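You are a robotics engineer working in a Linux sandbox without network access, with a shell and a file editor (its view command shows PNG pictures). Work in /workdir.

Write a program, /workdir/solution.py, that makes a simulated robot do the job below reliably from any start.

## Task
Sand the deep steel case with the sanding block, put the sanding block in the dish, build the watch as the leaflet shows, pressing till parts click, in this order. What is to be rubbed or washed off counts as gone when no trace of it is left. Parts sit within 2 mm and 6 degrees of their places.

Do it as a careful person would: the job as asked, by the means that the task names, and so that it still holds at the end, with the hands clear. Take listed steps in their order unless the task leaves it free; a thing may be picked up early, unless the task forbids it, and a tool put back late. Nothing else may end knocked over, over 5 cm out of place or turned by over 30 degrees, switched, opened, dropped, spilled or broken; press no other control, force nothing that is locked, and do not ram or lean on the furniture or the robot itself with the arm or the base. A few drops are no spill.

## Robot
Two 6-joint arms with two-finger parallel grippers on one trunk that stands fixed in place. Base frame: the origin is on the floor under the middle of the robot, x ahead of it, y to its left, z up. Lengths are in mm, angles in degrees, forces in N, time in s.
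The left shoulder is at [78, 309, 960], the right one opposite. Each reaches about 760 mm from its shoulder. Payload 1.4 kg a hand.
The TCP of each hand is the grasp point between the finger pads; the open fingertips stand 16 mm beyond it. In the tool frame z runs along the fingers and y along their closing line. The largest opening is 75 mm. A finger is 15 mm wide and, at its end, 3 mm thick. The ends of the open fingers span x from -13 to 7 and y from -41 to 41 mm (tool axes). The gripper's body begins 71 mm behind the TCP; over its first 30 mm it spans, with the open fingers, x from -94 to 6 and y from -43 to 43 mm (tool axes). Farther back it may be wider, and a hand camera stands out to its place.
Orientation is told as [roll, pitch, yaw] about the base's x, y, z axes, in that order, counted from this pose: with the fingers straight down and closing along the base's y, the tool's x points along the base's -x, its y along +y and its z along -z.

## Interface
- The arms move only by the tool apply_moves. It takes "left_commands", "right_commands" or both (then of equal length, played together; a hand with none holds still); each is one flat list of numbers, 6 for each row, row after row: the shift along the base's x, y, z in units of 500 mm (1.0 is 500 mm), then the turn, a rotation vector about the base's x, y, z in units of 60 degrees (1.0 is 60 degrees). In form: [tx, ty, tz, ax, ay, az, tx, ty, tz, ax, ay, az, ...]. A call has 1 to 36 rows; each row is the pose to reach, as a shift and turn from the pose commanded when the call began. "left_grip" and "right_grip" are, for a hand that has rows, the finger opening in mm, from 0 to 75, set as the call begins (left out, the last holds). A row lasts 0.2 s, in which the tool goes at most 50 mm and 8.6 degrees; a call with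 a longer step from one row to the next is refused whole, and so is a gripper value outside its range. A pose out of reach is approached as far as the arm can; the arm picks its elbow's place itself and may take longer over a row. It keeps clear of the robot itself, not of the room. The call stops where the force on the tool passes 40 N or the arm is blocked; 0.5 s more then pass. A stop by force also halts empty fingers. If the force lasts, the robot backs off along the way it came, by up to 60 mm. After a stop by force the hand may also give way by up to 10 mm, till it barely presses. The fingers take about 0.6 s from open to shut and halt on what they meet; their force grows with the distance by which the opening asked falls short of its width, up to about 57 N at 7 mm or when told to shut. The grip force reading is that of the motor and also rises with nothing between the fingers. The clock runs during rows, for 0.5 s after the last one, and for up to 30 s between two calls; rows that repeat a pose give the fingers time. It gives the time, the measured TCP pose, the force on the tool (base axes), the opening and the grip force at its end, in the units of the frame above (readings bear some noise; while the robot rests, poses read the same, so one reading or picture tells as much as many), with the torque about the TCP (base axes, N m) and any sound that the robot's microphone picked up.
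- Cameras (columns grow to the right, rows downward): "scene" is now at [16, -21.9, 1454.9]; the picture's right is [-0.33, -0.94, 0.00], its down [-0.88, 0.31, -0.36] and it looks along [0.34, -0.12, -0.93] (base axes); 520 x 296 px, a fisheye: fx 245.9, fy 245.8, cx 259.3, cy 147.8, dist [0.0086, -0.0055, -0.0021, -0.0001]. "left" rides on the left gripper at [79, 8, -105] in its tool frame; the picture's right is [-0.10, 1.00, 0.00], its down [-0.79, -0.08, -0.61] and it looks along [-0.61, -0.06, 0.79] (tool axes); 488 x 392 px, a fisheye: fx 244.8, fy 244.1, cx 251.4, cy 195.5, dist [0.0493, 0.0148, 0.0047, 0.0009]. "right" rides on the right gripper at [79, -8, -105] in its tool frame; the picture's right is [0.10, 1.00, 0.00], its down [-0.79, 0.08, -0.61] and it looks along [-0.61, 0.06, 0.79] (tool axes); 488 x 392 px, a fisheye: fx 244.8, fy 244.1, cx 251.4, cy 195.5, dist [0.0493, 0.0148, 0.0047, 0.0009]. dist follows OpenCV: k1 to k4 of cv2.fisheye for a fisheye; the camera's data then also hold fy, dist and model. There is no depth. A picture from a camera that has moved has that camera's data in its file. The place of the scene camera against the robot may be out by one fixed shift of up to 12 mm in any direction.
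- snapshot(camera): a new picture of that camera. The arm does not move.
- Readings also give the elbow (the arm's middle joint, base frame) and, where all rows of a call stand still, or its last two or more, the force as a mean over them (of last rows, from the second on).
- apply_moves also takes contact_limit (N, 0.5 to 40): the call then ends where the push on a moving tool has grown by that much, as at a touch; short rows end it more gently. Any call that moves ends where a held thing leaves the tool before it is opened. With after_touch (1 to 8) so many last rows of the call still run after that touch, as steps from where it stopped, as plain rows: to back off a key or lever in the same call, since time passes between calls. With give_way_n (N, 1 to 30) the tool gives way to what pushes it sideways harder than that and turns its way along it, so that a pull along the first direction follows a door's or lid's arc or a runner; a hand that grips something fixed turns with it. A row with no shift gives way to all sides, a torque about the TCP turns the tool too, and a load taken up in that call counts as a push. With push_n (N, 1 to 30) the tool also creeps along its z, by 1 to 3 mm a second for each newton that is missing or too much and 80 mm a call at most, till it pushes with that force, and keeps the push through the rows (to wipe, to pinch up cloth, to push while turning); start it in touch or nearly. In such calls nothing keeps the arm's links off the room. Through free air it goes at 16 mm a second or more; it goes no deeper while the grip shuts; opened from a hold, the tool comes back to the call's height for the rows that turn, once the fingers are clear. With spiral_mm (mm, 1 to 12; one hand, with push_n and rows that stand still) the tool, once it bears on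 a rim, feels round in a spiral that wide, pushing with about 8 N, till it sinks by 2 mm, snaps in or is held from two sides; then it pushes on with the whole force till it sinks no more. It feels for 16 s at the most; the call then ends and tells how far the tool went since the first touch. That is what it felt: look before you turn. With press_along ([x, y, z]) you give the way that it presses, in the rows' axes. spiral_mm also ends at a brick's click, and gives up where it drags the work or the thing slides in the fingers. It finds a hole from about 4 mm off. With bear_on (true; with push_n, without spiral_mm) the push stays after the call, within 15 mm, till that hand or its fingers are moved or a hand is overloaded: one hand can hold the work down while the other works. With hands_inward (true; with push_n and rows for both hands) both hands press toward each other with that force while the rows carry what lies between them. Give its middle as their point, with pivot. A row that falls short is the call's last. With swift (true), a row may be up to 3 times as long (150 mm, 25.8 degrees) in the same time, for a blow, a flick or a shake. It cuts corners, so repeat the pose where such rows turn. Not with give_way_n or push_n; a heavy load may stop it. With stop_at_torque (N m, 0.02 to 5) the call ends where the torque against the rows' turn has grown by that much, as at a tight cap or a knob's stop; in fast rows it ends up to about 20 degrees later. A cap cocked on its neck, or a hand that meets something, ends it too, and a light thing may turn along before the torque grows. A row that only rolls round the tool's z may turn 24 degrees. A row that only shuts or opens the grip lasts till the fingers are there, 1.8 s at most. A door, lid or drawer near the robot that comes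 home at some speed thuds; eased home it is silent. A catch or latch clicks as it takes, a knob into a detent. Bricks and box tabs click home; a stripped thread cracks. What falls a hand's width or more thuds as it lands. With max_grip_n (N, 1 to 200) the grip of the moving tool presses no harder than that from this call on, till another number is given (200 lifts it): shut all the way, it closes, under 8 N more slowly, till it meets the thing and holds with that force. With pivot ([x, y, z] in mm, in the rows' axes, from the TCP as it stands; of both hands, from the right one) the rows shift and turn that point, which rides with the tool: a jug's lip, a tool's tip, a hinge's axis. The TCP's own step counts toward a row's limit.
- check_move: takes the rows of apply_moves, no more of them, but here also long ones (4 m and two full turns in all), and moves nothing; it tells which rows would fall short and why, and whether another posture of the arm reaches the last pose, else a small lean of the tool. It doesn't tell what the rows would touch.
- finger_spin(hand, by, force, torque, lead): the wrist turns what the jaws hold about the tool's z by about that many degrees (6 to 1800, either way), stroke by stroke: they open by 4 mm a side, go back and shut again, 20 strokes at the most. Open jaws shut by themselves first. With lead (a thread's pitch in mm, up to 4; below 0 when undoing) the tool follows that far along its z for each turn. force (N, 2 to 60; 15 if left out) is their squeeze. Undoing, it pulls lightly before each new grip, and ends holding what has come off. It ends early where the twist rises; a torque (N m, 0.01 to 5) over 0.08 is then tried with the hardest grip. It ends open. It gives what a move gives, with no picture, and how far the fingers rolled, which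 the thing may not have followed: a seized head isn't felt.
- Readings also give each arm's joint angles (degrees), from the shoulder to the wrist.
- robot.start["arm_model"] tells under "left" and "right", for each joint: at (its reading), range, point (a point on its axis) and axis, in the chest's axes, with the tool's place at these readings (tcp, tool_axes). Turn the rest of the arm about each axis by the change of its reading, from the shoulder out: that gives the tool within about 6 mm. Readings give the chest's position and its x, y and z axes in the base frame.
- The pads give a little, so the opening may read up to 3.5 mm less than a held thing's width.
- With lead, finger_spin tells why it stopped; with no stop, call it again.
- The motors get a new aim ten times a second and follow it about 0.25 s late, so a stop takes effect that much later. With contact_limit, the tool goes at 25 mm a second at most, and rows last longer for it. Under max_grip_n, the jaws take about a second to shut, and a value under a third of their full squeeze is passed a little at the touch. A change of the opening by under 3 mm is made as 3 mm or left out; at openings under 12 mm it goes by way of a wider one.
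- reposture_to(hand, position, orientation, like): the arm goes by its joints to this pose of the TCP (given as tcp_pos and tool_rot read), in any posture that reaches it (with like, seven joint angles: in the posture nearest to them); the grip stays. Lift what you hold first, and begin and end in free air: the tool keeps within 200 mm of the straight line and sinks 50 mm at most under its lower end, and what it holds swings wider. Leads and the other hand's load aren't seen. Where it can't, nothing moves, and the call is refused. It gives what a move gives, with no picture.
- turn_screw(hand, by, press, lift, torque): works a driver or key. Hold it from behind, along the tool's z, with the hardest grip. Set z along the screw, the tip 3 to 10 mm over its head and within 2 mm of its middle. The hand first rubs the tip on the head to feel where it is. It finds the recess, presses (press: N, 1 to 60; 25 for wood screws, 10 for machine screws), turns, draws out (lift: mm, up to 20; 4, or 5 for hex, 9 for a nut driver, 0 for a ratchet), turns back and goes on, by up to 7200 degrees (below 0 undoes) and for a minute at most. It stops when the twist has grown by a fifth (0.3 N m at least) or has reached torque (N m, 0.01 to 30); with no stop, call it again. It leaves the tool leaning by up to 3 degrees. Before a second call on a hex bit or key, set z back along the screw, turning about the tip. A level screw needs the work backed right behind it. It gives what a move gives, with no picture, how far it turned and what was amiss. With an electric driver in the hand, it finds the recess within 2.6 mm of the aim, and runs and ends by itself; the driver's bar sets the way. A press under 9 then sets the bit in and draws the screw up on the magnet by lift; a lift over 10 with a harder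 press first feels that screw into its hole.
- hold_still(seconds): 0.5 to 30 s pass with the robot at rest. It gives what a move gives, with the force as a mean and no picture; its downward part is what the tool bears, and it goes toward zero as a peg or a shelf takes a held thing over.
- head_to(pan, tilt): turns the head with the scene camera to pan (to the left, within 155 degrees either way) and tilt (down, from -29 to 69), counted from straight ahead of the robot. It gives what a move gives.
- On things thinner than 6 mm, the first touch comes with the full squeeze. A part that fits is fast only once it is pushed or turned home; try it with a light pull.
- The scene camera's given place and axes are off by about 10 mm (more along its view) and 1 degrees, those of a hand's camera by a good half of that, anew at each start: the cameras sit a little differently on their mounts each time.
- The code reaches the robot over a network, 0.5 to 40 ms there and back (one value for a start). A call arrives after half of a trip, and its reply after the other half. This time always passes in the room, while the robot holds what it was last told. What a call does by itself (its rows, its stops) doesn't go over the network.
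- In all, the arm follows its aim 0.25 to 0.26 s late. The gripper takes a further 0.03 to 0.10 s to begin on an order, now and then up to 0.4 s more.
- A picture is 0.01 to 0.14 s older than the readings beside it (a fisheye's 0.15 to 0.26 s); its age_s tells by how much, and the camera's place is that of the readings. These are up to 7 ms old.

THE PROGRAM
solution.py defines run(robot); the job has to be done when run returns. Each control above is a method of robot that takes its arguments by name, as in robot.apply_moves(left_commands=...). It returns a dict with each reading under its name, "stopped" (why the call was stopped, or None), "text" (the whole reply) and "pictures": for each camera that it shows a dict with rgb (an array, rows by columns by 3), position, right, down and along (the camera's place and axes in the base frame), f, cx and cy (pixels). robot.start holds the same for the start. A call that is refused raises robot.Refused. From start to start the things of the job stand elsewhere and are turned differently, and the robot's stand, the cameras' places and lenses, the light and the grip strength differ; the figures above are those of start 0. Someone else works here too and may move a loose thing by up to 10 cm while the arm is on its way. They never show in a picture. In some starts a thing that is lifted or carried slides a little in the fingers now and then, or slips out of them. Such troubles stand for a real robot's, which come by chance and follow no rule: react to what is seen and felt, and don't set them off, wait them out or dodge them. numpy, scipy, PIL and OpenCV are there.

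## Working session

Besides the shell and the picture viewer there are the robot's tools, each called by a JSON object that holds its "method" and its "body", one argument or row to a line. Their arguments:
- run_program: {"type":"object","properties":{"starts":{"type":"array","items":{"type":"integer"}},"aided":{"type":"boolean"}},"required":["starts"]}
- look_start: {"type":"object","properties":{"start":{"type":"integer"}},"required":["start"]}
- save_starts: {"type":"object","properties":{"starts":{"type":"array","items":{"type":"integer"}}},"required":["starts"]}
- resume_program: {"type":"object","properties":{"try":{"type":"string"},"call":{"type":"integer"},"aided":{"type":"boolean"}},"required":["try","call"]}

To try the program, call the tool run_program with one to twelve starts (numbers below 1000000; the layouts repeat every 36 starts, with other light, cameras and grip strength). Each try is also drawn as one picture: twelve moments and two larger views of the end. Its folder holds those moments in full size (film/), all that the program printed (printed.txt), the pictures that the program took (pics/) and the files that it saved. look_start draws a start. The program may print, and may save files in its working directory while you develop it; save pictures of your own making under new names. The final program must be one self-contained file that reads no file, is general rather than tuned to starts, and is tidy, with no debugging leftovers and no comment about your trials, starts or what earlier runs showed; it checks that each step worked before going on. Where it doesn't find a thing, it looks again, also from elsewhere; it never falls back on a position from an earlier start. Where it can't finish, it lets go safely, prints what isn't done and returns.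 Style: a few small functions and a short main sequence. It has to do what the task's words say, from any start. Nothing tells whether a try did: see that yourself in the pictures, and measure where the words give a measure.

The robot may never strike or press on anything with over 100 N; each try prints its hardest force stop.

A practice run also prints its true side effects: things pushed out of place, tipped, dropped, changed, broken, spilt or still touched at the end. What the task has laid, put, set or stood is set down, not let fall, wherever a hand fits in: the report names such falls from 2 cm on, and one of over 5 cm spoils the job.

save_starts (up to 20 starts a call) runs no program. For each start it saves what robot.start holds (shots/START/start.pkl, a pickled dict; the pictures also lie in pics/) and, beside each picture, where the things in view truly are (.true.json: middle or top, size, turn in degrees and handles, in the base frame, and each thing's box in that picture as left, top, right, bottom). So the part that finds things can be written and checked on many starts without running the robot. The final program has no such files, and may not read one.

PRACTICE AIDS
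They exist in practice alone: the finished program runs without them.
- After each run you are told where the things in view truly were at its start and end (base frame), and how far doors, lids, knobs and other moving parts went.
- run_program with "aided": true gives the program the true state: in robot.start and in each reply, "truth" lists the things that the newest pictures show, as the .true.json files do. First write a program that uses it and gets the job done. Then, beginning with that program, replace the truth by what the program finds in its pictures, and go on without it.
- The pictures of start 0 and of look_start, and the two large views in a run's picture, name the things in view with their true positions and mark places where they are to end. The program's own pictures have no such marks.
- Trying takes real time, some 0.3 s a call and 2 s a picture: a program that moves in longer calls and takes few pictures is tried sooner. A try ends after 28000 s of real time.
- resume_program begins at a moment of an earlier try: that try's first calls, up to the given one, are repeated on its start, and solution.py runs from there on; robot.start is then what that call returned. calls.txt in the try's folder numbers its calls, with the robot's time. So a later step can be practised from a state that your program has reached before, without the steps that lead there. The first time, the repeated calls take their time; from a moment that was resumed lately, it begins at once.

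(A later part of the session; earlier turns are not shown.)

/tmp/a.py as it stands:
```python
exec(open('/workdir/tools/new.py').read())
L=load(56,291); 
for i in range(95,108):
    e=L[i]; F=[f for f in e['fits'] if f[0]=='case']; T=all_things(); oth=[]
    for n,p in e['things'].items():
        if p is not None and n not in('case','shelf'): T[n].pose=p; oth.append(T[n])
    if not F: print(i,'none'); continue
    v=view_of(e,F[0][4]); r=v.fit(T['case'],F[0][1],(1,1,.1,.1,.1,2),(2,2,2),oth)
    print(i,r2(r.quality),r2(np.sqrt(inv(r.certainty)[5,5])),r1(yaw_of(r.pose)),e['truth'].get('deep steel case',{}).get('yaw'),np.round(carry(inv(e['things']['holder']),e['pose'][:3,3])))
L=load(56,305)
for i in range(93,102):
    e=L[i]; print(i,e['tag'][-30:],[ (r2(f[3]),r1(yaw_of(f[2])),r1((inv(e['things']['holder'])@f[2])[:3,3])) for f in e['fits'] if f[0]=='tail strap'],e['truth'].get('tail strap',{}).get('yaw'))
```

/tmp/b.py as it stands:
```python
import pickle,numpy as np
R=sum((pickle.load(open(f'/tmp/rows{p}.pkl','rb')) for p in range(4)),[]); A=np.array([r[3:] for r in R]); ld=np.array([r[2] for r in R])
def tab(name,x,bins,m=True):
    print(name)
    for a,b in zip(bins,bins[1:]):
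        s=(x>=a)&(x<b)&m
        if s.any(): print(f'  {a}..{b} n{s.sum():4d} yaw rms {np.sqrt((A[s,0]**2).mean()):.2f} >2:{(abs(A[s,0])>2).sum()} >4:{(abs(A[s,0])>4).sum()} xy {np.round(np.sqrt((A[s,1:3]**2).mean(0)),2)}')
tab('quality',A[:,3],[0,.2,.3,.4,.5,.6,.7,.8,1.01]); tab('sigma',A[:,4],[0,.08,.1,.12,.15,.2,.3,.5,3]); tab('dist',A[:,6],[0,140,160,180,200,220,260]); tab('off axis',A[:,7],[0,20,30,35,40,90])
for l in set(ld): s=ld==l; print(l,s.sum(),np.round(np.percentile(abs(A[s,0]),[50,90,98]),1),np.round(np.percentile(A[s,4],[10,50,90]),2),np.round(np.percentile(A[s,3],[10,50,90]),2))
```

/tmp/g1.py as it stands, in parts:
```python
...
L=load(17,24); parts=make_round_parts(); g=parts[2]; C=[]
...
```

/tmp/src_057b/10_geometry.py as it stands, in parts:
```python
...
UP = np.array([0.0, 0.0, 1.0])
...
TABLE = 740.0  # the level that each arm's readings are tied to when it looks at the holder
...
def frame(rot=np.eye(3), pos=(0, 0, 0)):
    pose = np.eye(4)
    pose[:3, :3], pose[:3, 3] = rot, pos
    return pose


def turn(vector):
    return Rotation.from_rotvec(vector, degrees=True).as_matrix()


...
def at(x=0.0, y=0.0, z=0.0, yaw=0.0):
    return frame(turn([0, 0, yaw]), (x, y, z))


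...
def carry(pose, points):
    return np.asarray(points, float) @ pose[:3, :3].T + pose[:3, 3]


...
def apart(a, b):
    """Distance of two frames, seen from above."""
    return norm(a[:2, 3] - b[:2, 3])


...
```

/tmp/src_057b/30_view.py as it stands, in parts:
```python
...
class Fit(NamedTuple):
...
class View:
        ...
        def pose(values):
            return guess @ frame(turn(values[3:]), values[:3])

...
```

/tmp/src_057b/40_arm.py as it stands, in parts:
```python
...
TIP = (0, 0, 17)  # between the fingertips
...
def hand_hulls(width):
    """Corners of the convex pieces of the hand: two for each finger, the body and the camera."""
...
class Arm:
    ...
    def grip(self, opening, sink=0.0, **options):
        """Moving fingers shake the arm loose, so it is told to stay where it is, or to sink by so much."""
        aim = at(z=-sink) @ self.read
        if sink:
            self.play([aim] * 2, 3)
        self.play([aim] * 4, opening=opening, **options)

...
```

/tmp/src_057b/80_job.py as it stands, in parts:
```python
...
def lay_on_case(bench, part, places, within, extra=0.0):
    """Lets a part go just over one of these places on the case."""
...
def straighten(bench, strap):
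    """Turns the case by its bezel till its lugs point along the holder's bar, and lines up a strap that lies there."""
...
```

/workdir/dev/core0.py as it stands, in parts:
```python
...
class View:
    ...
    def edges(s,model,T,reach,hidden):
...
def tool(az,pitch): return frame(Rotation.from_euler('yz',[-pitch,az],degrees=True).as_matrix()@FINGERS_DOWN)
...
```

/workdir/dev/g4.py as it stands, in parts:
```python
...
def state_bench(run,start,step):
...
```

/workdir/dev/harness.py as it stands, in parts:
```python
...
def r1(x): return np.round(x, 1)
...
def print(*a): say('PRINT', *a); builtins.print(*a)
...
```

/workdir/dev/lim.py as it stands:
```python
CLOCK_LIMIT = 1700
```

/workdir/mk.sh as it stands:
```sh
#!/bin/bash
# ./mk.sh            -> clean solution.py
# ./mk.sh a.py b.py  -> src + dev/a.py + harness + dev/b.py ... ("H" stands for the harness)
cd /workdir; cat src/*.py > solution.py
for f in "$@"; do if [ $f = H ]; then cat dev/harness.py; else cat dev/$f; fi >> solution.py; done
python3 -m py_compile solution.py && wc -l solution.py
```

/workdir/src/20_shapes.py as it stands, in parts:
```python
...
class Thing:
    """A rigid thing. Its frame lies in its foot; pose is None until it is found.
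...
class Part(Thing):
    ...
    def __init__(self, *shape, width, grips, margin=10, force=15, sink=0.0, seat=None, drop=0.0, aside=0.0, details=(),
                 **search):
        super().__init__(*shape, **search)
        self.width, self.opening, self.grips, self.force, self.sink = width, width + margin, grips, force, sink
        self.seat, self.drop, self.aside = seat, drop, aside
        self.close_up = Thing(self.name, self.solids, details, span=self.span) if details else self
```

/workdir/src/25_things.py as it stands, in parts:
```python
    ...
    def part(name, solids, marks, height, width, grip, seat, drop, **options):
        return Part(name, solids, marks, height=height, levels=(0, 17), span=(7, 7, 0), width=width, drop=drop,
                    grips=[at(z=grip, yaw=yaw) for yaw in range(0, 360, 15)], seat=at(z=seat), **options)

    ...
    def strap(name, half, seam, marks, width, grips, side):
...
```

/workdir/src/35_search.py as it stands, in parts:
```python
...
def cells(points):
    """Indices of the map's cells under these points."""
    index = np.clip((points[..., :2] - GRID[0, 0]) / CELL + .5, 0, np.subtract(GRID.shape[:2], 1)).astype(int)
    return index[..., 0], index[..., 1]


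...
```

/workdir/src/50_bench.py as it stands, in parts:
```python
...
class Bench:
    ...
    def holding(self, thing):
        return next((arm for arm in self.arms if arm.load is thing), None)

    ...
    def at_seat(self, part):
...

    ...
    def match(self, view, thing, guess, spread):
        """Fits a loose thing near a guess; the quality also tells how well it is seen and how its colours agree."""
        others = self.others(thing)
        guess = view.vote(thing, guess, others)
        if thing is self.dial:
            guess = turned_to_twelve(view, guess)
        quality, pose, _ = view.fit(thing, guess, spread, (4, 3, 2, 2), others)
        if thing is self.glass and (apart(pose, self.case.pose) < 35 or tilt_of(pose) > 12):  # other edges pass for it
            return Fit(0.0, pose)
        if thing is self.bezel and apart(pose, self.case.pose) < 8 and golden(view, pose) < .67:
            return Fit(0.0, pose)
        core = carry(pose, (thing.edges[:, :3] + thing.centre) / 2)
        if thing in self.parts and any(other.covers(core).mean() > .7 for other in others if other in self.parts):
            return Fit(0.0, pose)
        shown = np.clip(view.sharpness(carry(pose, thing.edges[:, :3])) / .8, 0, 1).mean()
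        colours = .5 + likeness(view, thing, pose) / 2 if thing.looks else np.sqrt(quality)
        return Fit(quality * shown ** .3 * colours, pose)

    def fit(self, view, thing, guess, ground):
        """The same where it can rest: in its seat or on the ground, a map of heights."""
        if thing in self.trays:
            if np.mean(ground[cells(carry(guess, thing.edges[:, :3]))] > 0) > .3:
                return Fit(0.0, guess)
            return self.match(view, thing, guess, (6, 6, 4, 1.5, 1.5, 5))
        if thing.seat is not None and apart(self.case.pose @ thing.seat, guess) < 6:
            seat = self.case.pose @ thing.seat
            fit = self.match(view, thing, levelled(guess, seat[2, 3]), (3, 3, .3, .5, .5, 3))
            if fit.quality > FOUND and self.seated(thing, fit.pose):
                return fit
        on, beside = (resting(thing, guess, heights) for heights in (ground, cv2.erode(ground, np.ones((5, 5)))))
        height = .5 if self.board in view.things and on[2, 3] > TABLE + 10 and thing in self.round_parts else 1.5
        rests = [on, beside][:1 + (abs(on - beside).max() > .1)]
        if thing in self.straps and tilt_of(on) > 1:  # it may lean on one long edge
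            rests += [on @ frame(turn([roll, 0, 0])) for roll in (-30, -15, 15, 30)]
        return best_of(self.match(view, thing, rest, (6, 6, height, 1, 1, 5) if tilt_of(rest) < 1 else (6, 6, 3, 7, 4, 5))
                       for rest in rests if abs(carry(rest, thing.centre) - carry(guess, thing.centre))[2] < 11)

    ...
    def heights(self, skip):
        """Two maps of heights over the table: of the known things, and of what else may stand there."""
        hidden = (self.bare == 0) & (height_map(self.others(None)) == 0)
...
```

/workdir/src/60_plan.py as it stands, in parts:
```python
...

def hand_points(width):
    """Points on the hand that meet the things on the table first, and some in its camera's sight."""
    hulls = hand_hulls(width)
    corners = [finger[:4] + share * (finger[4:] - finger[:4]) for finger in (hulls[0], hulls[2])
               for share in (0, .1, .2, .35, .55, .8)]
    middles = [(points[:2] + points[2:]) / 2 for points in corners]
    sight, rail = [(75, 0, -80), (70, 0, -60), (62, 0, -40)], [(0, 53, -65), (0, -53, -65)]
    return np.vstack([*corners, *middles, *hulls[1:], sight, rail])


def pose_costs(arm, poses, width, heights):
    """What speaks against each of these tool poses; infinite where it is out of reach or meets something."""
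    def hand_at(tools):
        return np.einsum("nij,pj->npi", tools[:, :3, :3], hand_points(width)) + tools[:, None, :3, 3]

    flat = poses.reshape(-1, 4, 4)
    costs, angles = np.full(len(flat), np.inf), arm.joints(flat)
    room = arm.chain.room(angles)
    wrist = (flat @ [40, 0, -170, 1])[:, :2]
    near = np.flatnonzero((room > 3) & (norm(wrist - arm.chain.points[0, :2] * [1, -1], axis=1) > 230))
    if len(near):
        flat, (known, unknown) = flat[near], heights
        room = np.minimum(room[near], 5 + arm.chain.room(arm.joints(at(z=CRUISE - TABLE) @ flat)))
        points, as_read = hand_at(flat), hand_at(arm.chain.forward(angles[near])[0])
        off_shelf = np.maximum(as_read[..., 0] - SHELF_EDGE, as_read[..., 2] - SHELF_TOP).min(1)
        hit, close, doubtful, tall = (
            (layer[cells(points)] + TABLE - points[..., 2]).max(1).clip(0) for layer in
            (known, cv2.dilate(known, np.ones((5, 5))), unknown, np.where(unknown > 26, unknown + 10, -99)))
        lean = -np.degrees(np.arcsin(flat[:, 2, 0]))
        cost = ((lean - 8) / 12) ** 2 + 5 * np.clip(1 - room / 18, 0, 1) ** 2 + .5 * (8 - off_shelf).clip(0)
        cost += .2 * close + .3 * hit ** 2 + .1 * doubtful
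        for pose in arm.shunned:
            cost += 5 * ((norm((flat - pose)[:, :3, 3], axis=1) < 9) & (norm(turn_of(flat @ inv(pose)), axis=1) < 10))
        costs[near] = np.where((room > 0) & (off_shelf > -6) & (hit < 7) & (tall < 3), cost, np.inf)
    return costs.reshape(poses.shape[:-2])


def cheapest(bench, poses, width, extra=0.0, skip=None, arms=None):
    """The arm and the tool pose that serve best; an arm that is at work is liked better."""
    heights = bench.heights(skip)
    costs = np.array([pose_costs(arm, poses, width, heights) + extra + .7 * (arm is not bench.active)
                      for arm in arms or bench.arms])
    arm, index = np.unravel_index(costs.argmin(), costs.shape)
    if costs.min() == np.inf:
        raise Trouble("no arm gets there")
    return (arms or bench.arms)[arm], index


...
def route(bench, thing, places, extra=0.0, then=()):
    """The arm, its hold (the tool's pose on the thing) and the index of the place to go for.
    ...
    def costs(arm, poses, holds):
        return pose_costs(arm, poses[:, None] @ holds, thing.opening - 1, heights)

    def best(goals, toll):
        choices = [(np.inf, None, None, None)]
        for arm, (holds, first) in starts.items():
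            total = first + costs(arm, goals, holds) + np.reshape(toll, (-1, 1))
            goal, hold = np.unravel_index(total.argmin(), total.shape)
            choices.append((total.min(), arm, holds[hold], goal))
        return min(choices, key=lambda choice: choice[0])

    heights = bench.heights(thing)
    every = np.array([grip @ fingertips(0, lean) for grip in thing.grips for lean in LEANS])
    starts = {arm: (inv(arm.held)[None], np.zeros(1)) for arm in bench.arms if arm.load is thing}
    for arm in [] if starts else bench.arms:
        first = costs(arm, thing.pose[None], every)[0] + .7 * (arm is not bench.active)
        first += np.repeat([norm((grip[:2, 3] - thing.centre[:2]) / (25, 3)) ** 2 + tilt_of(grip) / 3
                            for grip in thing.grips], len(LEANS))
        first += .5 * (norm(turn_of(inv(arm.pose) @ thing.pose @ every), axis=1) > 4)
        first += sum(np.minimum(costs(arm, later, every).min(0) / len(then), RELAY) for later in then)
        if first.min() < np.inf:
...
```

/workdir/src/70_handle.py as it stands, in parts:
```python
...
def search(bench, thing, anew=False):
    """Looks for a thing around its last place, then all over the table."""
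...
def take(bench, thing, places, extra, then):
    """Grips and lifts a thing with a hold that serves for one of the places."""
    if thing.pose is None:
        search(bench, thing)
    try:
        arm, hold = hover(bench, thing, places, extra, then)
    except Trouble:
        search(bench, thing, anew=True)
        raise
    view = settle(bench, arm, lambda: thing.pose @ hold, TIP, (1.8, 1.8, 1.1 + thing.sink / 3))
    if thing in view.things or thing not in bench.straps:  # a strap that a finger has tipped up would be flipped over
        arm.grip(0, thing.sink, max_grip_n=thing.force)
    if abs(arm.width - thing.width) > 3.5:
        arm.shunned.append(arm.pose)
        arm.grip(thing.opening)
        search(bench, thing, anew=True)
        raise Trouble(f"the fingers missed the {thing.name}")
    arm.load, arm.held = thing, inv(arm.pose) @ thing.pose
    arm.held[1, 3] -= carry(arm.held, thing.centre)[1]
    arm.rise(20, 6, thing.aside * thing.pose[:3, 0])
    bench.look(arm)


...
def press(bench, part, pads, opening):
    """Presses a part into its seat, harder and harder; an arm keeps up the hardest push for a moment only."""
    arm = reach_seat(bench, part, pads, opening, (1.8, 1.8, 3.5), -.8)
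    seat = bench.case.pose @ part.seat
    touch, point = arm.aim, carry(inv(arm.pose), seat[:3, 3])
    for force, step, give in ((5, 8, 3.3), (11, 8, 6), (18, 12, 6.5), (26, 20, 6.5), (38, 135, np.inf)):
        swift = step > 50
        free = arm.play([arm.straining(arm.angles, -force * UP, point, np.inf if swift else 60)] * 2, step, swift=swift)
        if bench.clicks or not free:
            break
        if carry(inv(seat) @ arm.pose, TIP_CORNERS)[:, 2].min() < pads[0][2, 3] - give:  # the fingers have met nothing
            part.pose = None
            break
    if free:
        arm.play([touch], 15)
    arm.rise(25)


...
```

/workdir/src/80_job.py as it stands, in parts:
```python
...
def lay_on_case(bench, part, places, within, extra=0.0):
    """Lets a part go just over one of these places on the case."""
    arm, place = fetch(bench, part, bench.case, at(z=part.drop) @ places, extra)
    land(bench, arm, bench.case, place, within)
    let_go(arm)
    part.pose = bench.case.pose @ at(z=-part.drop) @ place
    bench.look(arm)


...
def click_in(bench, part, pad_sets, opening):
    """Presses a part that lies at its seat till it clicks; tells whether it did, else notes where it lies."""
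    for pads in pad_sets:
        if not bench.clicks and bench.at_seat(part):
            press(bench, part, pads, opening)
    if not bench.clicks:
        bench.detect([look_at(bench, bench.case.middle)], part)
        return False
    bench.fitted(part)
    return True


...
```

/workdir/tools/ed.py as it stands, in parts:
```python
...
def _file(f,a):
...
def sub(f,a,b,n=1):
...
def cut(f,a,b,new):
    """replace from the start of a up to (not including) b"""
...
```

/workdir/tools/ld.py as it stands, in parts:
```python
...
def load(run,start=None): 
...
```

View /workdir/v/a.png

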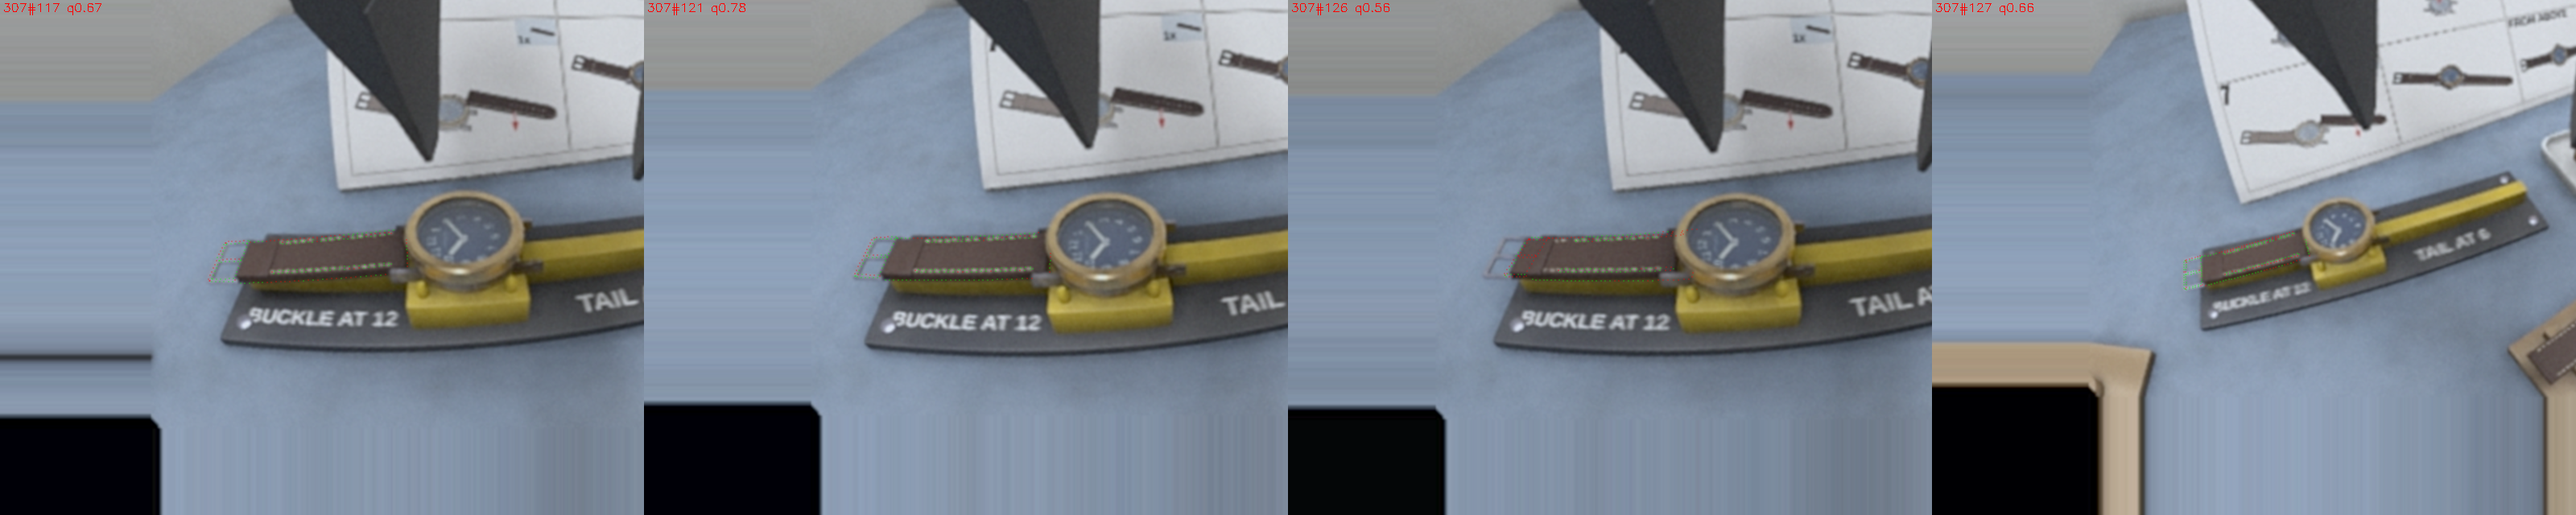

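```bash
cd /workdir && python3 - <<'E'
exec(open('tools/ed.py').read())
cut('60','def hand_points(width):','def pose_costs','''def hand_points(*widths):
    """Points on the hand that meet the things on the table first, and some in its camera's sight.

    The fingers move between these widths, the widest of which comes first.
    """
    corners = [finger[:4] + share * (finger[4:] - finger[:4]) for width in widths for finger in hand_hulls(width)[0:3:2]
               for share in (0, .1, .2, .35, .55, .8)]
    middles = [(points[:2] + points[2:]) / 2 for points in corners]
    sight, rail = [(75, 0, -80), (70, 0, -60), (62, 0, -40)], [(0, 53, -65), (0, -53, -65)]
    return np.vstack([*corners, *middles, *hand_hulls(widths[0])[1:], sight, rail])


''')
sub('60','def pose_costs(arm, poses, width, heights):','def pose_costs(arm, poses, hand, heights):')
sub('60','tools[:, :3, :3], hand_points(width))','tools[:, :3, :3], hand)')
sub('60','''    """What speaks against each of these tool poses; infinite where it is out of reach or meets something."""''','''    """What speaks against each of these tool poses; infinite where it is out of reach or the hand meets something."""''')
sub('60','.2 * close + .3 * hit ** 2 + .1 * doubtful','.2 * close + hit ** 2 + .1 * doubtful')
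sub('60','pose_costs(arm, poses, width, heights) + extra','pose_costs(arm, poses, hand_points(width), heights) + extra')
sub('60','poses[:, None] @ holds, thing.opening - 1, heights)','poses[:, None] @ holds, hand, heights)')
sub('60','''    heights = bench.heights(thing)
    every''','''    hand, heights = hand_points(thing.opening - 1, thing.width + 1), bench.heights(thing)
    every''')
sub('70','''        arm.grip(thing.opening)
        search(bench, thing, anew=True)''','''        if arm.width > 1.5:  # opened wider, the fingers might wedge themselves between two things
            arm.grip(min(arm.width + 8, thing.opening))
        search(bench, thing, anew=True)''')
sub('50','''        core = carry(pose, (thing.edges''','''        if thing in self.straps and (norm(carry(inv(self.case.pose) @ pose, thing.edges[:, :3]) - 3 * UP, axis=1) < 18).any():
            return Fit(0.0, pose)
        core = carry(pose, (thing.edges''')
sub('50','apart(self.case.pose @ thing.seat, guess) < 6:','apart(self.case.pose @ thing.seat, guess) < thing.span[0] - 1:')
E
grep -n "def apart" -A4 src/10_geometry.py; grep -n "def unmoved" -A4 src/*.py; cat dev/o6.py; cat dev/g4.py | head -30
```

```text
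73:def apart(a, b):
74-    """Distance of two frames, seen from above."""
75-    return norm(a[:2, 3] - b[:2, 3])
76-
77-
src/10_geometry.py:78:def unmoved(a, b):
src/10_geometry.py-79-    return apart(a, b) + 20 * norm(a[:2, 0] - b[:2, 0]) < 7
src/10_geometry.py-80-
src/10_geometry.py-81-
src/10_geometry.py-82-def between(start, end, share):
import sys; A=sys.argv[1:]; sys.argv=sys.argv[:1]
exec(open('/workdir/dev/o4.py').read())
from multiprocessing import Pool
def one(n):
    b,T=true_bench(n); C=b.case.pose; out=[]
    for p in b.round_parts:
        if p.pose is None: out.append('?'); continue
        if p is b.dial: pl=C@at(z=p.drop)@p.seat[None]
        else: pl=C@at(z=p.drop)@turns(p.seat)
        out.append(p.name.split()[-1][:4]+' '+tell(b,p,pl).replace(' x0','').replace(' x-0','').replace(' x1','').replace(' x-1',''))
    rolls=np.array([0,7,-7,14,-14])
    for s in b.straps:
        if s.pose is not None: out.append(f'{s.name[:4]} '+tell(b,s,C@at(z=s.drop)@s.seat@np.array([frame(turn([r,0,0])) for r in rolls]),abs(rolls)/2))
    return f'{n} {np.round(C[:2,3]).astype(int)} '+' | '.join(out)
import os
for n in range(int(A[0]),36,int(A[1])): print(one(n),flush=True)
exec(open('/workdir/tools/new.py').read())
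def state_bench(run,start,step):
    R=[s for s in pickle.load(open(f'/workdir/runs/{run:03d}_start{start}/states.pkl','rb')) if s['step']==step][0]
    f=Arm.find_mount; Arm.find_mount=lambda a,p:None
    b=Bench(type('R',(),{'start':{**_START0,**R['start']}})); Arm.find_mount=f
    T={t.name:t for t in b.things}
    for n,d in R['things'].items(): vars(T[n]).update(d)
    for a,d in zip(b.arms,R['arms']): vars(a).update(d); a.load=a.load and T[a.load]
    b.parts=[T[n] for n in R['loose']]; b.bare=np.unpackbits(R['bare'])[:b.bare.size].reshape(b.bare.shape); b.active=next((a for a in b.arms if a.side==R['active']),None)
    return b
if __name__=='__main__':
    b=state_bench(41,260,7); L=load(41,260); g=b.glass; print(r1(b.case.pose[:3,3]))
    places=b.case.pose@at(z=2)@turns(g.seat); H=b.heights(g)
    for arm in b.arms:
        for lean in LEANS:
            hold=g.grips[0]@fingertips(0,lean); P=(b.case.pose@at(z=2)@turns(g.seat,15))@hold; Q=g.pose@np.array(g.grips)@fingertips(0,lean)
            f=lambda P:' '.join('  .' if c>99 else f'{c:3.0f}' for c in pose_costs(arm,P,48,H))
            print(arm.side[0],f'{lean:3d}',f(P),'|',f(Q))
```

```bash
cd /workdir && python3 - <<'E'
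exec(open('tools/ed.py').read())
sub('50','''        if thing in self.straps and (norm(carry(inv(self.case.pose) @ pose, thing.edges[:, :3]) - 3 * UP, axis=1) < 18).any():
            return Fit(0.0, pose)
''','''        if thing in self.straps and norm(carry(pose, thing.edges[:, :3]) - self.case.pose[:3, 3], axis=1).min() < 17:
            return Fit(0.0, pose)
''')
sub('20','''        self.close_up = Thing(''','''        self.pressed = False  # since it was last laid on the case
        self.close_up = Thing(''')
sub('70','''    touch, point = arm.aim, carry(inv(arm.pose), seat[:3, 3])
''','''    touch, point, part.pressed = arm.aim, carry(inv(arm.pose), seat[:3, 3]), True
''')
sub('80','''    part.pose = bench.case.pose @ at(z=-part.drop) @ place
''','''    part.pose, part.pressed = bench.case.pose @ at(z=-part.drop) @ place, False
''')
sub('80','''    if not bench.clicks:
        if not bench.holding(strap):
            straighten(bench, strap)
        lay_on_case(bench, strap, places, (.5, 1, 2), abs(rolls) / 2)
        straighten(bench, strap)
''','''    if not bench.clicks and not bench.holding(strap):
        straighten(bench, strap)
    if not bench.clicks and (strap.pressed or not bench.at_seat(strap)):
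        lay_on_case(bench, strap, places, (.5, 1, 2), abs(rolls) / 2)
        straighten(bench, strap)
''')
E
cat dev/o4.py | head -40; grep -n "case.pose" src/50_bench.py | head
```

```text
# offline planner test on the true layouts: which holds / relays the planner picks
__name__='x'; exec(open('/workdir/dev/prof.py').read()); from lay import layout
def true_bench(n):
    T=layout(n); f=Arm.find_mount; Arm.find_mount=lambda a,p:None
    b=Bench(type('R',(),{'start':_START0})); Arm.find_mount=f
    for t in b.things[1:]:
        t.pose=true_pose(t.name,T)
    for t in b.trays: 
        if t.pose is not None: t.pose=levelled(t.pose,TABLE)
    b.bare[:]=(GRID[...,0]>170)&(GRID[...,0]<b.holder.pose[0,3]+70)&(abs(GRID[...,1])<400)&(cv2.dilate(height_map(b.others(None)),np.ones((3,3)))==0)
    for t in b.straps:
        if t.pose is not None: t.pose=resting(t,t.pose,height_map([o for o in b.others(t) if o not in b.straps]))
    return b,T
def tell(b,thing,places,extra=0.,then=()):
    try:
        arm,hold,goal=route(b,thing,places,extra,then); tool=thing.pose@hold; lean=-np.degrees(np.arcsin(hold[2,0]))
        c=pose_costs(arm,tool[None],thing.width+9,b.heights(thing))[0]
        if not isinstance(goal,int): return f'{arm.side[0]} l{lean:.0f} c{c:.0f} RELAY'
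        return f'{arm.side[0]} l{lean:.0f} x{carry(hold,TIP)[0]:.0f} c{c:.0f} e{arm.joints(tool)[2]:.0f}/{arm.joints(places[goal]@hold)[2]:.0f}'
    except Trouble as t: return 'NONE'
if len(sys.argv)>1:
  for n in (range(36) if sys.argv[1]=='all' else map(int,sys.argv[1:])):
    b,T=true_bench(n); C=b.case.pose; rolls=np.array([0,7,-7,14,-14]); out=[]
    miss=[t.name for t in b.things if t.pose is None]
    if b.block.pose is not None:
        F=C@at(x=10)@ON_RIM; later=[*F]+([] if b.dish.pose is None else [b.dish.pose@IN_DISH]); rad=lambda q:(ON_RIM[q,:,:2,0]@polar(1,QUARTERS[q]))**2
        out.append('blk '+tell(b,b.block,F[0],rad(0),later))
        try:
            arm,hold,_=route(b,b.block,F[0],rad(0),later); H=b.heights(b.block)
            cs=[pose_costs(arm,L@hold,33,H)+(rad(q) if q<4 else 0) for q,L in enumerate(later)]
            out[-1]+=' '+' '.join(f'{c.min():.0f}@{c.argmin()*30%180}' for c in cs)
        except Trouble: pass
    for s in b.straps:
        if s.pose is not None: out.append(f'{s.name[:4]} t{tilt_of(s.pose):.0f}/{T[s.name]["tilt"]} '+tell(b,s,C@at(z=s.drop)@s.seat@np.array([frame(turn([r,0,0])) for r in rolls]),abs(rolls)/2))
    print(n,np.round(C[:2,3]).astype(int),' | '.join(out),miss or '')
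87:            self.case.pose = holder.pose @ at(z=CASE_FOOT)
95:        if norm((view.pose - case.pose)[:3, 3]) < 230:
99:                case.pose = at(*between(case.pose, pose, .6)[:2, 3], case.pose[2, 3], yaw_of(pose))
103:        return part.pose is not None and not self.holding(part) and apart(part.pose, self.case.pose @ part.seat) < 8
106:        gap = (inv(self.case.pose @ part.seat) @ pose)[:3, 3]
116:        if thing is self.glass and (apart(pose, self.case.pose) < 35 or tilt_of(pose) > 12):  # other edges pass for it
118:        if thing is self.bezel and apart(pose, self.case.pose) < 8 and golden(view, pose) < .67:
120:        if thing in self.straps and norm(carry(pose, thing.edges[:, :3]) - self.case.pose[:3, 3], axis=1).min() < 17:
135:        if thing.seat is not None and apart(self.case.pose @ thing.seat, guess) < thing.span[0] - 1:
136:            seat = self.case.pose @ thing.seat
```

```bash
cd /workdir && sed -i 's/pose_costs(arm,tool\[None\],thing.width+9,b.heights(thing))/pose_costs(arm,tool[None],hand_points(thing.opening-1,thing.width+1),b.heights(thing))/; s/pose_costs(arm,L@hold,33,H)/pose_costs(arm,L@hold,hand_points(45),H)/' dev/o4.py && cat > dev/g8.py <<'E'
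import sys; A=sys.argv[1:]; __name__='x'; exec(open('/workdir/dev/g4.py').read())
b=state_bench(int(A[0]),int(A[1]),9); L=load(int(A[0]),int(A[1])); s=b.buckle; rolls=np.array([0,7,-7,14,-14])
places=b.case.pose@at(z=7)@np.array([s.seat @ frame(turn([r,0,0]),abs(r)/6*UP) for r in rolls])
for i in map(int,A[2:]):
    for t in b.things[1:]: t.pose=L[i]['things'].get(t.name,t.pose)
    arm,hold,goal=route(b,s,places,abs(rolls)/2); H=b.heights(s); tool=s.pose@hold
    pts=carry(tool,hand_points(s.opening-1,s.width+1)); hit=(H[0][cells(pts)]+TABLE-pts[:,2]).max()
    print(i,arm.side,'tip',r1(carry(hold,TIP)),'lean',round(-np.degrees(np.arcsin(hold[2,0]))),'roll',round(np.degrees(np.arcsin(hold[2,1]))),'hit',r1(hit),'cost',r1(pose_costs(arm,tool[None],hand_points(s.opening-1,s.width+1),H)),goal if isinstance(goal,int) else 'RELAY')
E
python3 dev/g8.py 58 292 67 69 70 72 75 80; python3 dev/o6.py 0 2 > /tmp/o6a.txt & python3 dev/o6.py 1 2 > /tmp/o6b.txt; wait; sort -n /tmp/o6a.txt /tmp/o6b.txt | sed 's/.*| buck/buck/' | paste <(seq 0 35) - | cut -c1-110
```

```text
67 left tip [50.6  0.   2.4] lean 8 roll 0 hit -1.0 cost [2.3] 4
69 right tip [52.8  0.   1.6] lean 2 roll 0 hit -3.1 cost [0.1] RELAY
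70 right tip [52.8  0.   1.6] lean 2 roll 0 hit -2.7 cost [0.2] RELAY
72 right tip [41.1 -2.3  2.9] lean -15 roll 0 hit -1.4 cost [1.9] 0
75 right tip [41.1 -2.3  2.9] lean -15 roll 0 hit -1.2 cost [1.4] 0
80 right tip [41.1 -2.3  2.9] lean -15 roll 0 hit -1.4 cost [1.5] 0
0	buck r l20 x26 c1 e103/43 | tail r l14 x54 c0 e100/42
1	buck r l8 x41 c0 e147/79 | tail r l8 x55 c0 e136/103
2	buck l l2 x47 c0 e74/57 | tail r l8 x55 c0 e107/47
3	buck r l14 c0 RELAY | tail r l20 x66 c1 e92/40
4	buck r l-6 x48 c0 e122/56 | tail r l8 x55 c0 e108/68
5	buck r l-15 x27 c4 e110/49 | tail r l8 x55 c0 e129/97
6	buck l l2 x31 c4 e95/113 | tail l l8 x61 c0 e69/74
7	buck r l14 x34 c0 e131/44 | tail r l8 x55 c0 e105/68
8	buck l l8 x35 c0 e56/51 | tail r l8 x55 c0 e127/81
9	buck l l14 x34 c1 e37/62 | tail r l8 x55 c0 e101/58
10	buck l l8 x35 c1 e61/50 | tail r l8 x55 c0 e109/81
11	buck r l14 x34 c0 e120/45 | tail r l8 x67 c0 e114/62
12	buck l l8 x35 c0 e49/67 | tail r l8 x55 c0 e116/72
13	buck r l8 x33 c0 e111/44 | tail r l8 x55 c0 e122/81
14	buck l l8 x43 c1 e41/69 | tail r l8 x55 c0 e121/72
15	buck l l2 x47 c0 e83/86 | tail r l8 x55 c0 e119/58
16	buck r l14 x50 c0 e144/49 | tail r l8 x55 c0 e112/81
17	buck l l14 x50 c0 e52/38 | tail r l-6 x68 c1 e84/36
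18	buck r l8 c0 RELAY | tail r l8 x55 c0 e123/81
19	buck r l14 x18 c0 e52/40 | tail r l2 x71 c0 e96/39
20	buck r l25 x18 c1 e103/41 | tail r l8 x55 c0 e117/58
21	buck r l14 x10 c0 e117/44 | tail r l8 x55 c0 e94/72
22	buck l l8 x43 c2 e42/47 | tail r l20 x66 c1 e75/40
23	buck r l14 c0 RELAY | tail r l8 x55 c0 e108/72
24	buck l l8 x49 c0 e45/79 | tail l l8 x61 c0 e83/53
25	buck l l2 x47 c0 e71/57 | tail r l8 x55 c0 e106/47
26	buck l l2 x37 c0 e87/73 | tail r l8 x55 c0 e116/58
27	buck l l8 x49 c0 e44/49 | tail r l20 x66 c1 e98/40
28	buck l l20 x42 c1 e46/45 | tail r l8 x55 c0 e113/60
29	buck r l20 x26 c1 e106/44 | tail r l8 x55 c0 e118/58
30	buck l l20 x42 c1 e76/45 | tail r l8 x55 c0 e102/60
31	buck l l-6 x60 c0 e113/110 | tail l l8 x61 c0 e88/74
32	buck r l-15 x59 c6 e130/46 | tail r l8 x55 c0 e137/103
33	buck l l2 x55 c0 e42/103 | tail r l8 x55 c0 e129/77
34	buck r l8 c0 RELAY | tail r l8 x55 c0 e121/81
35	buck l l8 x35 c0 e75/65 | tail r l14 x66 c0 e108/45
```

```bash
cd /workdir && python3 - <<'E'
exec(open('tools/ed.py').read())
sub('60','.2 * close + hit ** 2 + .1 * doubtful','.4 * close ** 2 + hit ** 2 + .1 * doubtful')
sub('60','cost += 5 * ((norm(','cost += 8 * ((norm(')
E
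sed -i "s/'hit',r1(hit),/'hit',r1(hit),'close',r1((cv2.dilate(H[0],np.ones((5,5)))[cells(pts)]+TABLE-pts[:,2]).max()),/" dev/g8.py; python3 dev/g8.py 58 292 67 69 72 75 80; sort -n /tmp/o6a.txt /tmp/o6b.txt > /tmp/o6_old.txt; python3 dev/o6.py 0 2 > /tmp/o6a.txt & python3 dev/o6.py 1 2 > /tmp/o6b.txt; wait; sort -n /tmp/o6a.txt /tmp/o6b.txt > /tmp/o6_new.txt; diff <(tr '|' '\n' < /tmp/o6_old.txt) <(tr '|' '\n' < /tmp/o6_new.txt) | grep '^[<>]' | head -30; grep -c RELAY /tmp/o6_old.txt /tmp/o6_new.txt
```

```text
67 left tip [50.6  0.   2.4] lean 8 roll 0 hit -1.0 close -1.0 cost [2.3] 4
69 right tip [52.8  0.   1.6] lean 2 roll 0 hit -3.1 close -3.0 cost [0.1] RELAY
72 right tip [41.1 -2.3  2.9] lean -15 roll 0 hit -1.4 close 2.2 cost [3.3] 0
75 right tip [44.8  0.   1.6] lean 2 roll 0 hit -5.6 close -1.8 cost [0.3] RELAY
80 right tip [44.8  0.   1.6] lean 2 roll 0 hit -6.6 close -6.1 cost [0.2] RELAY
<  buck l l8 x35 c1 e61/50 
>  buck l l8 x67 c0 e67/62 
<  buck r l-15 x59 c6 e130/46 
>  buck r l-15 x59 c7 e128/48 
/tmp/o6_old.txt:5
/tmp/o6_new.txt:5
```

```bash
cd /workdir && for d in runs/057* runs/058*; do echo $d $(stat -c %y $d/film.png | cut -c12-19) $(grep 'END cpu' $d/log.txt); done; echo 'CLOCK_LIMIT = 3200' > dev/lim.py; ./mk.sh H lim.py; cp -r src /tmp/src_059
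```

```text
runs/057_start291 00:00:00 1216.6 END cpu 143.329652846
runs/057_start292 00:00:00 1251.2 END cpu 192.450644627
runs/057_start305 00:00:00 1250.6 END cpu 148.648533166
runs/057_start310 00:00:00 1281.6 END cpu 250.101028724
runs/057_start319 00:00:00 784.4 END cpu 85.072487533
runs/057_start321 00:00:00 1169.1 END cpu 165.970900198
runs/058_start292 00:00:00 1704.3 END cpu 275.839621445
runs/058_start305 00:00:00 1118.4 END cpu 101.621398048
runs/058_start307 00:00:00 1704.5 END cpu 153.930640735
runs/058_start310 00:00:00 1055.5 END cpu 95.92078054100001
1905 solution.py
```

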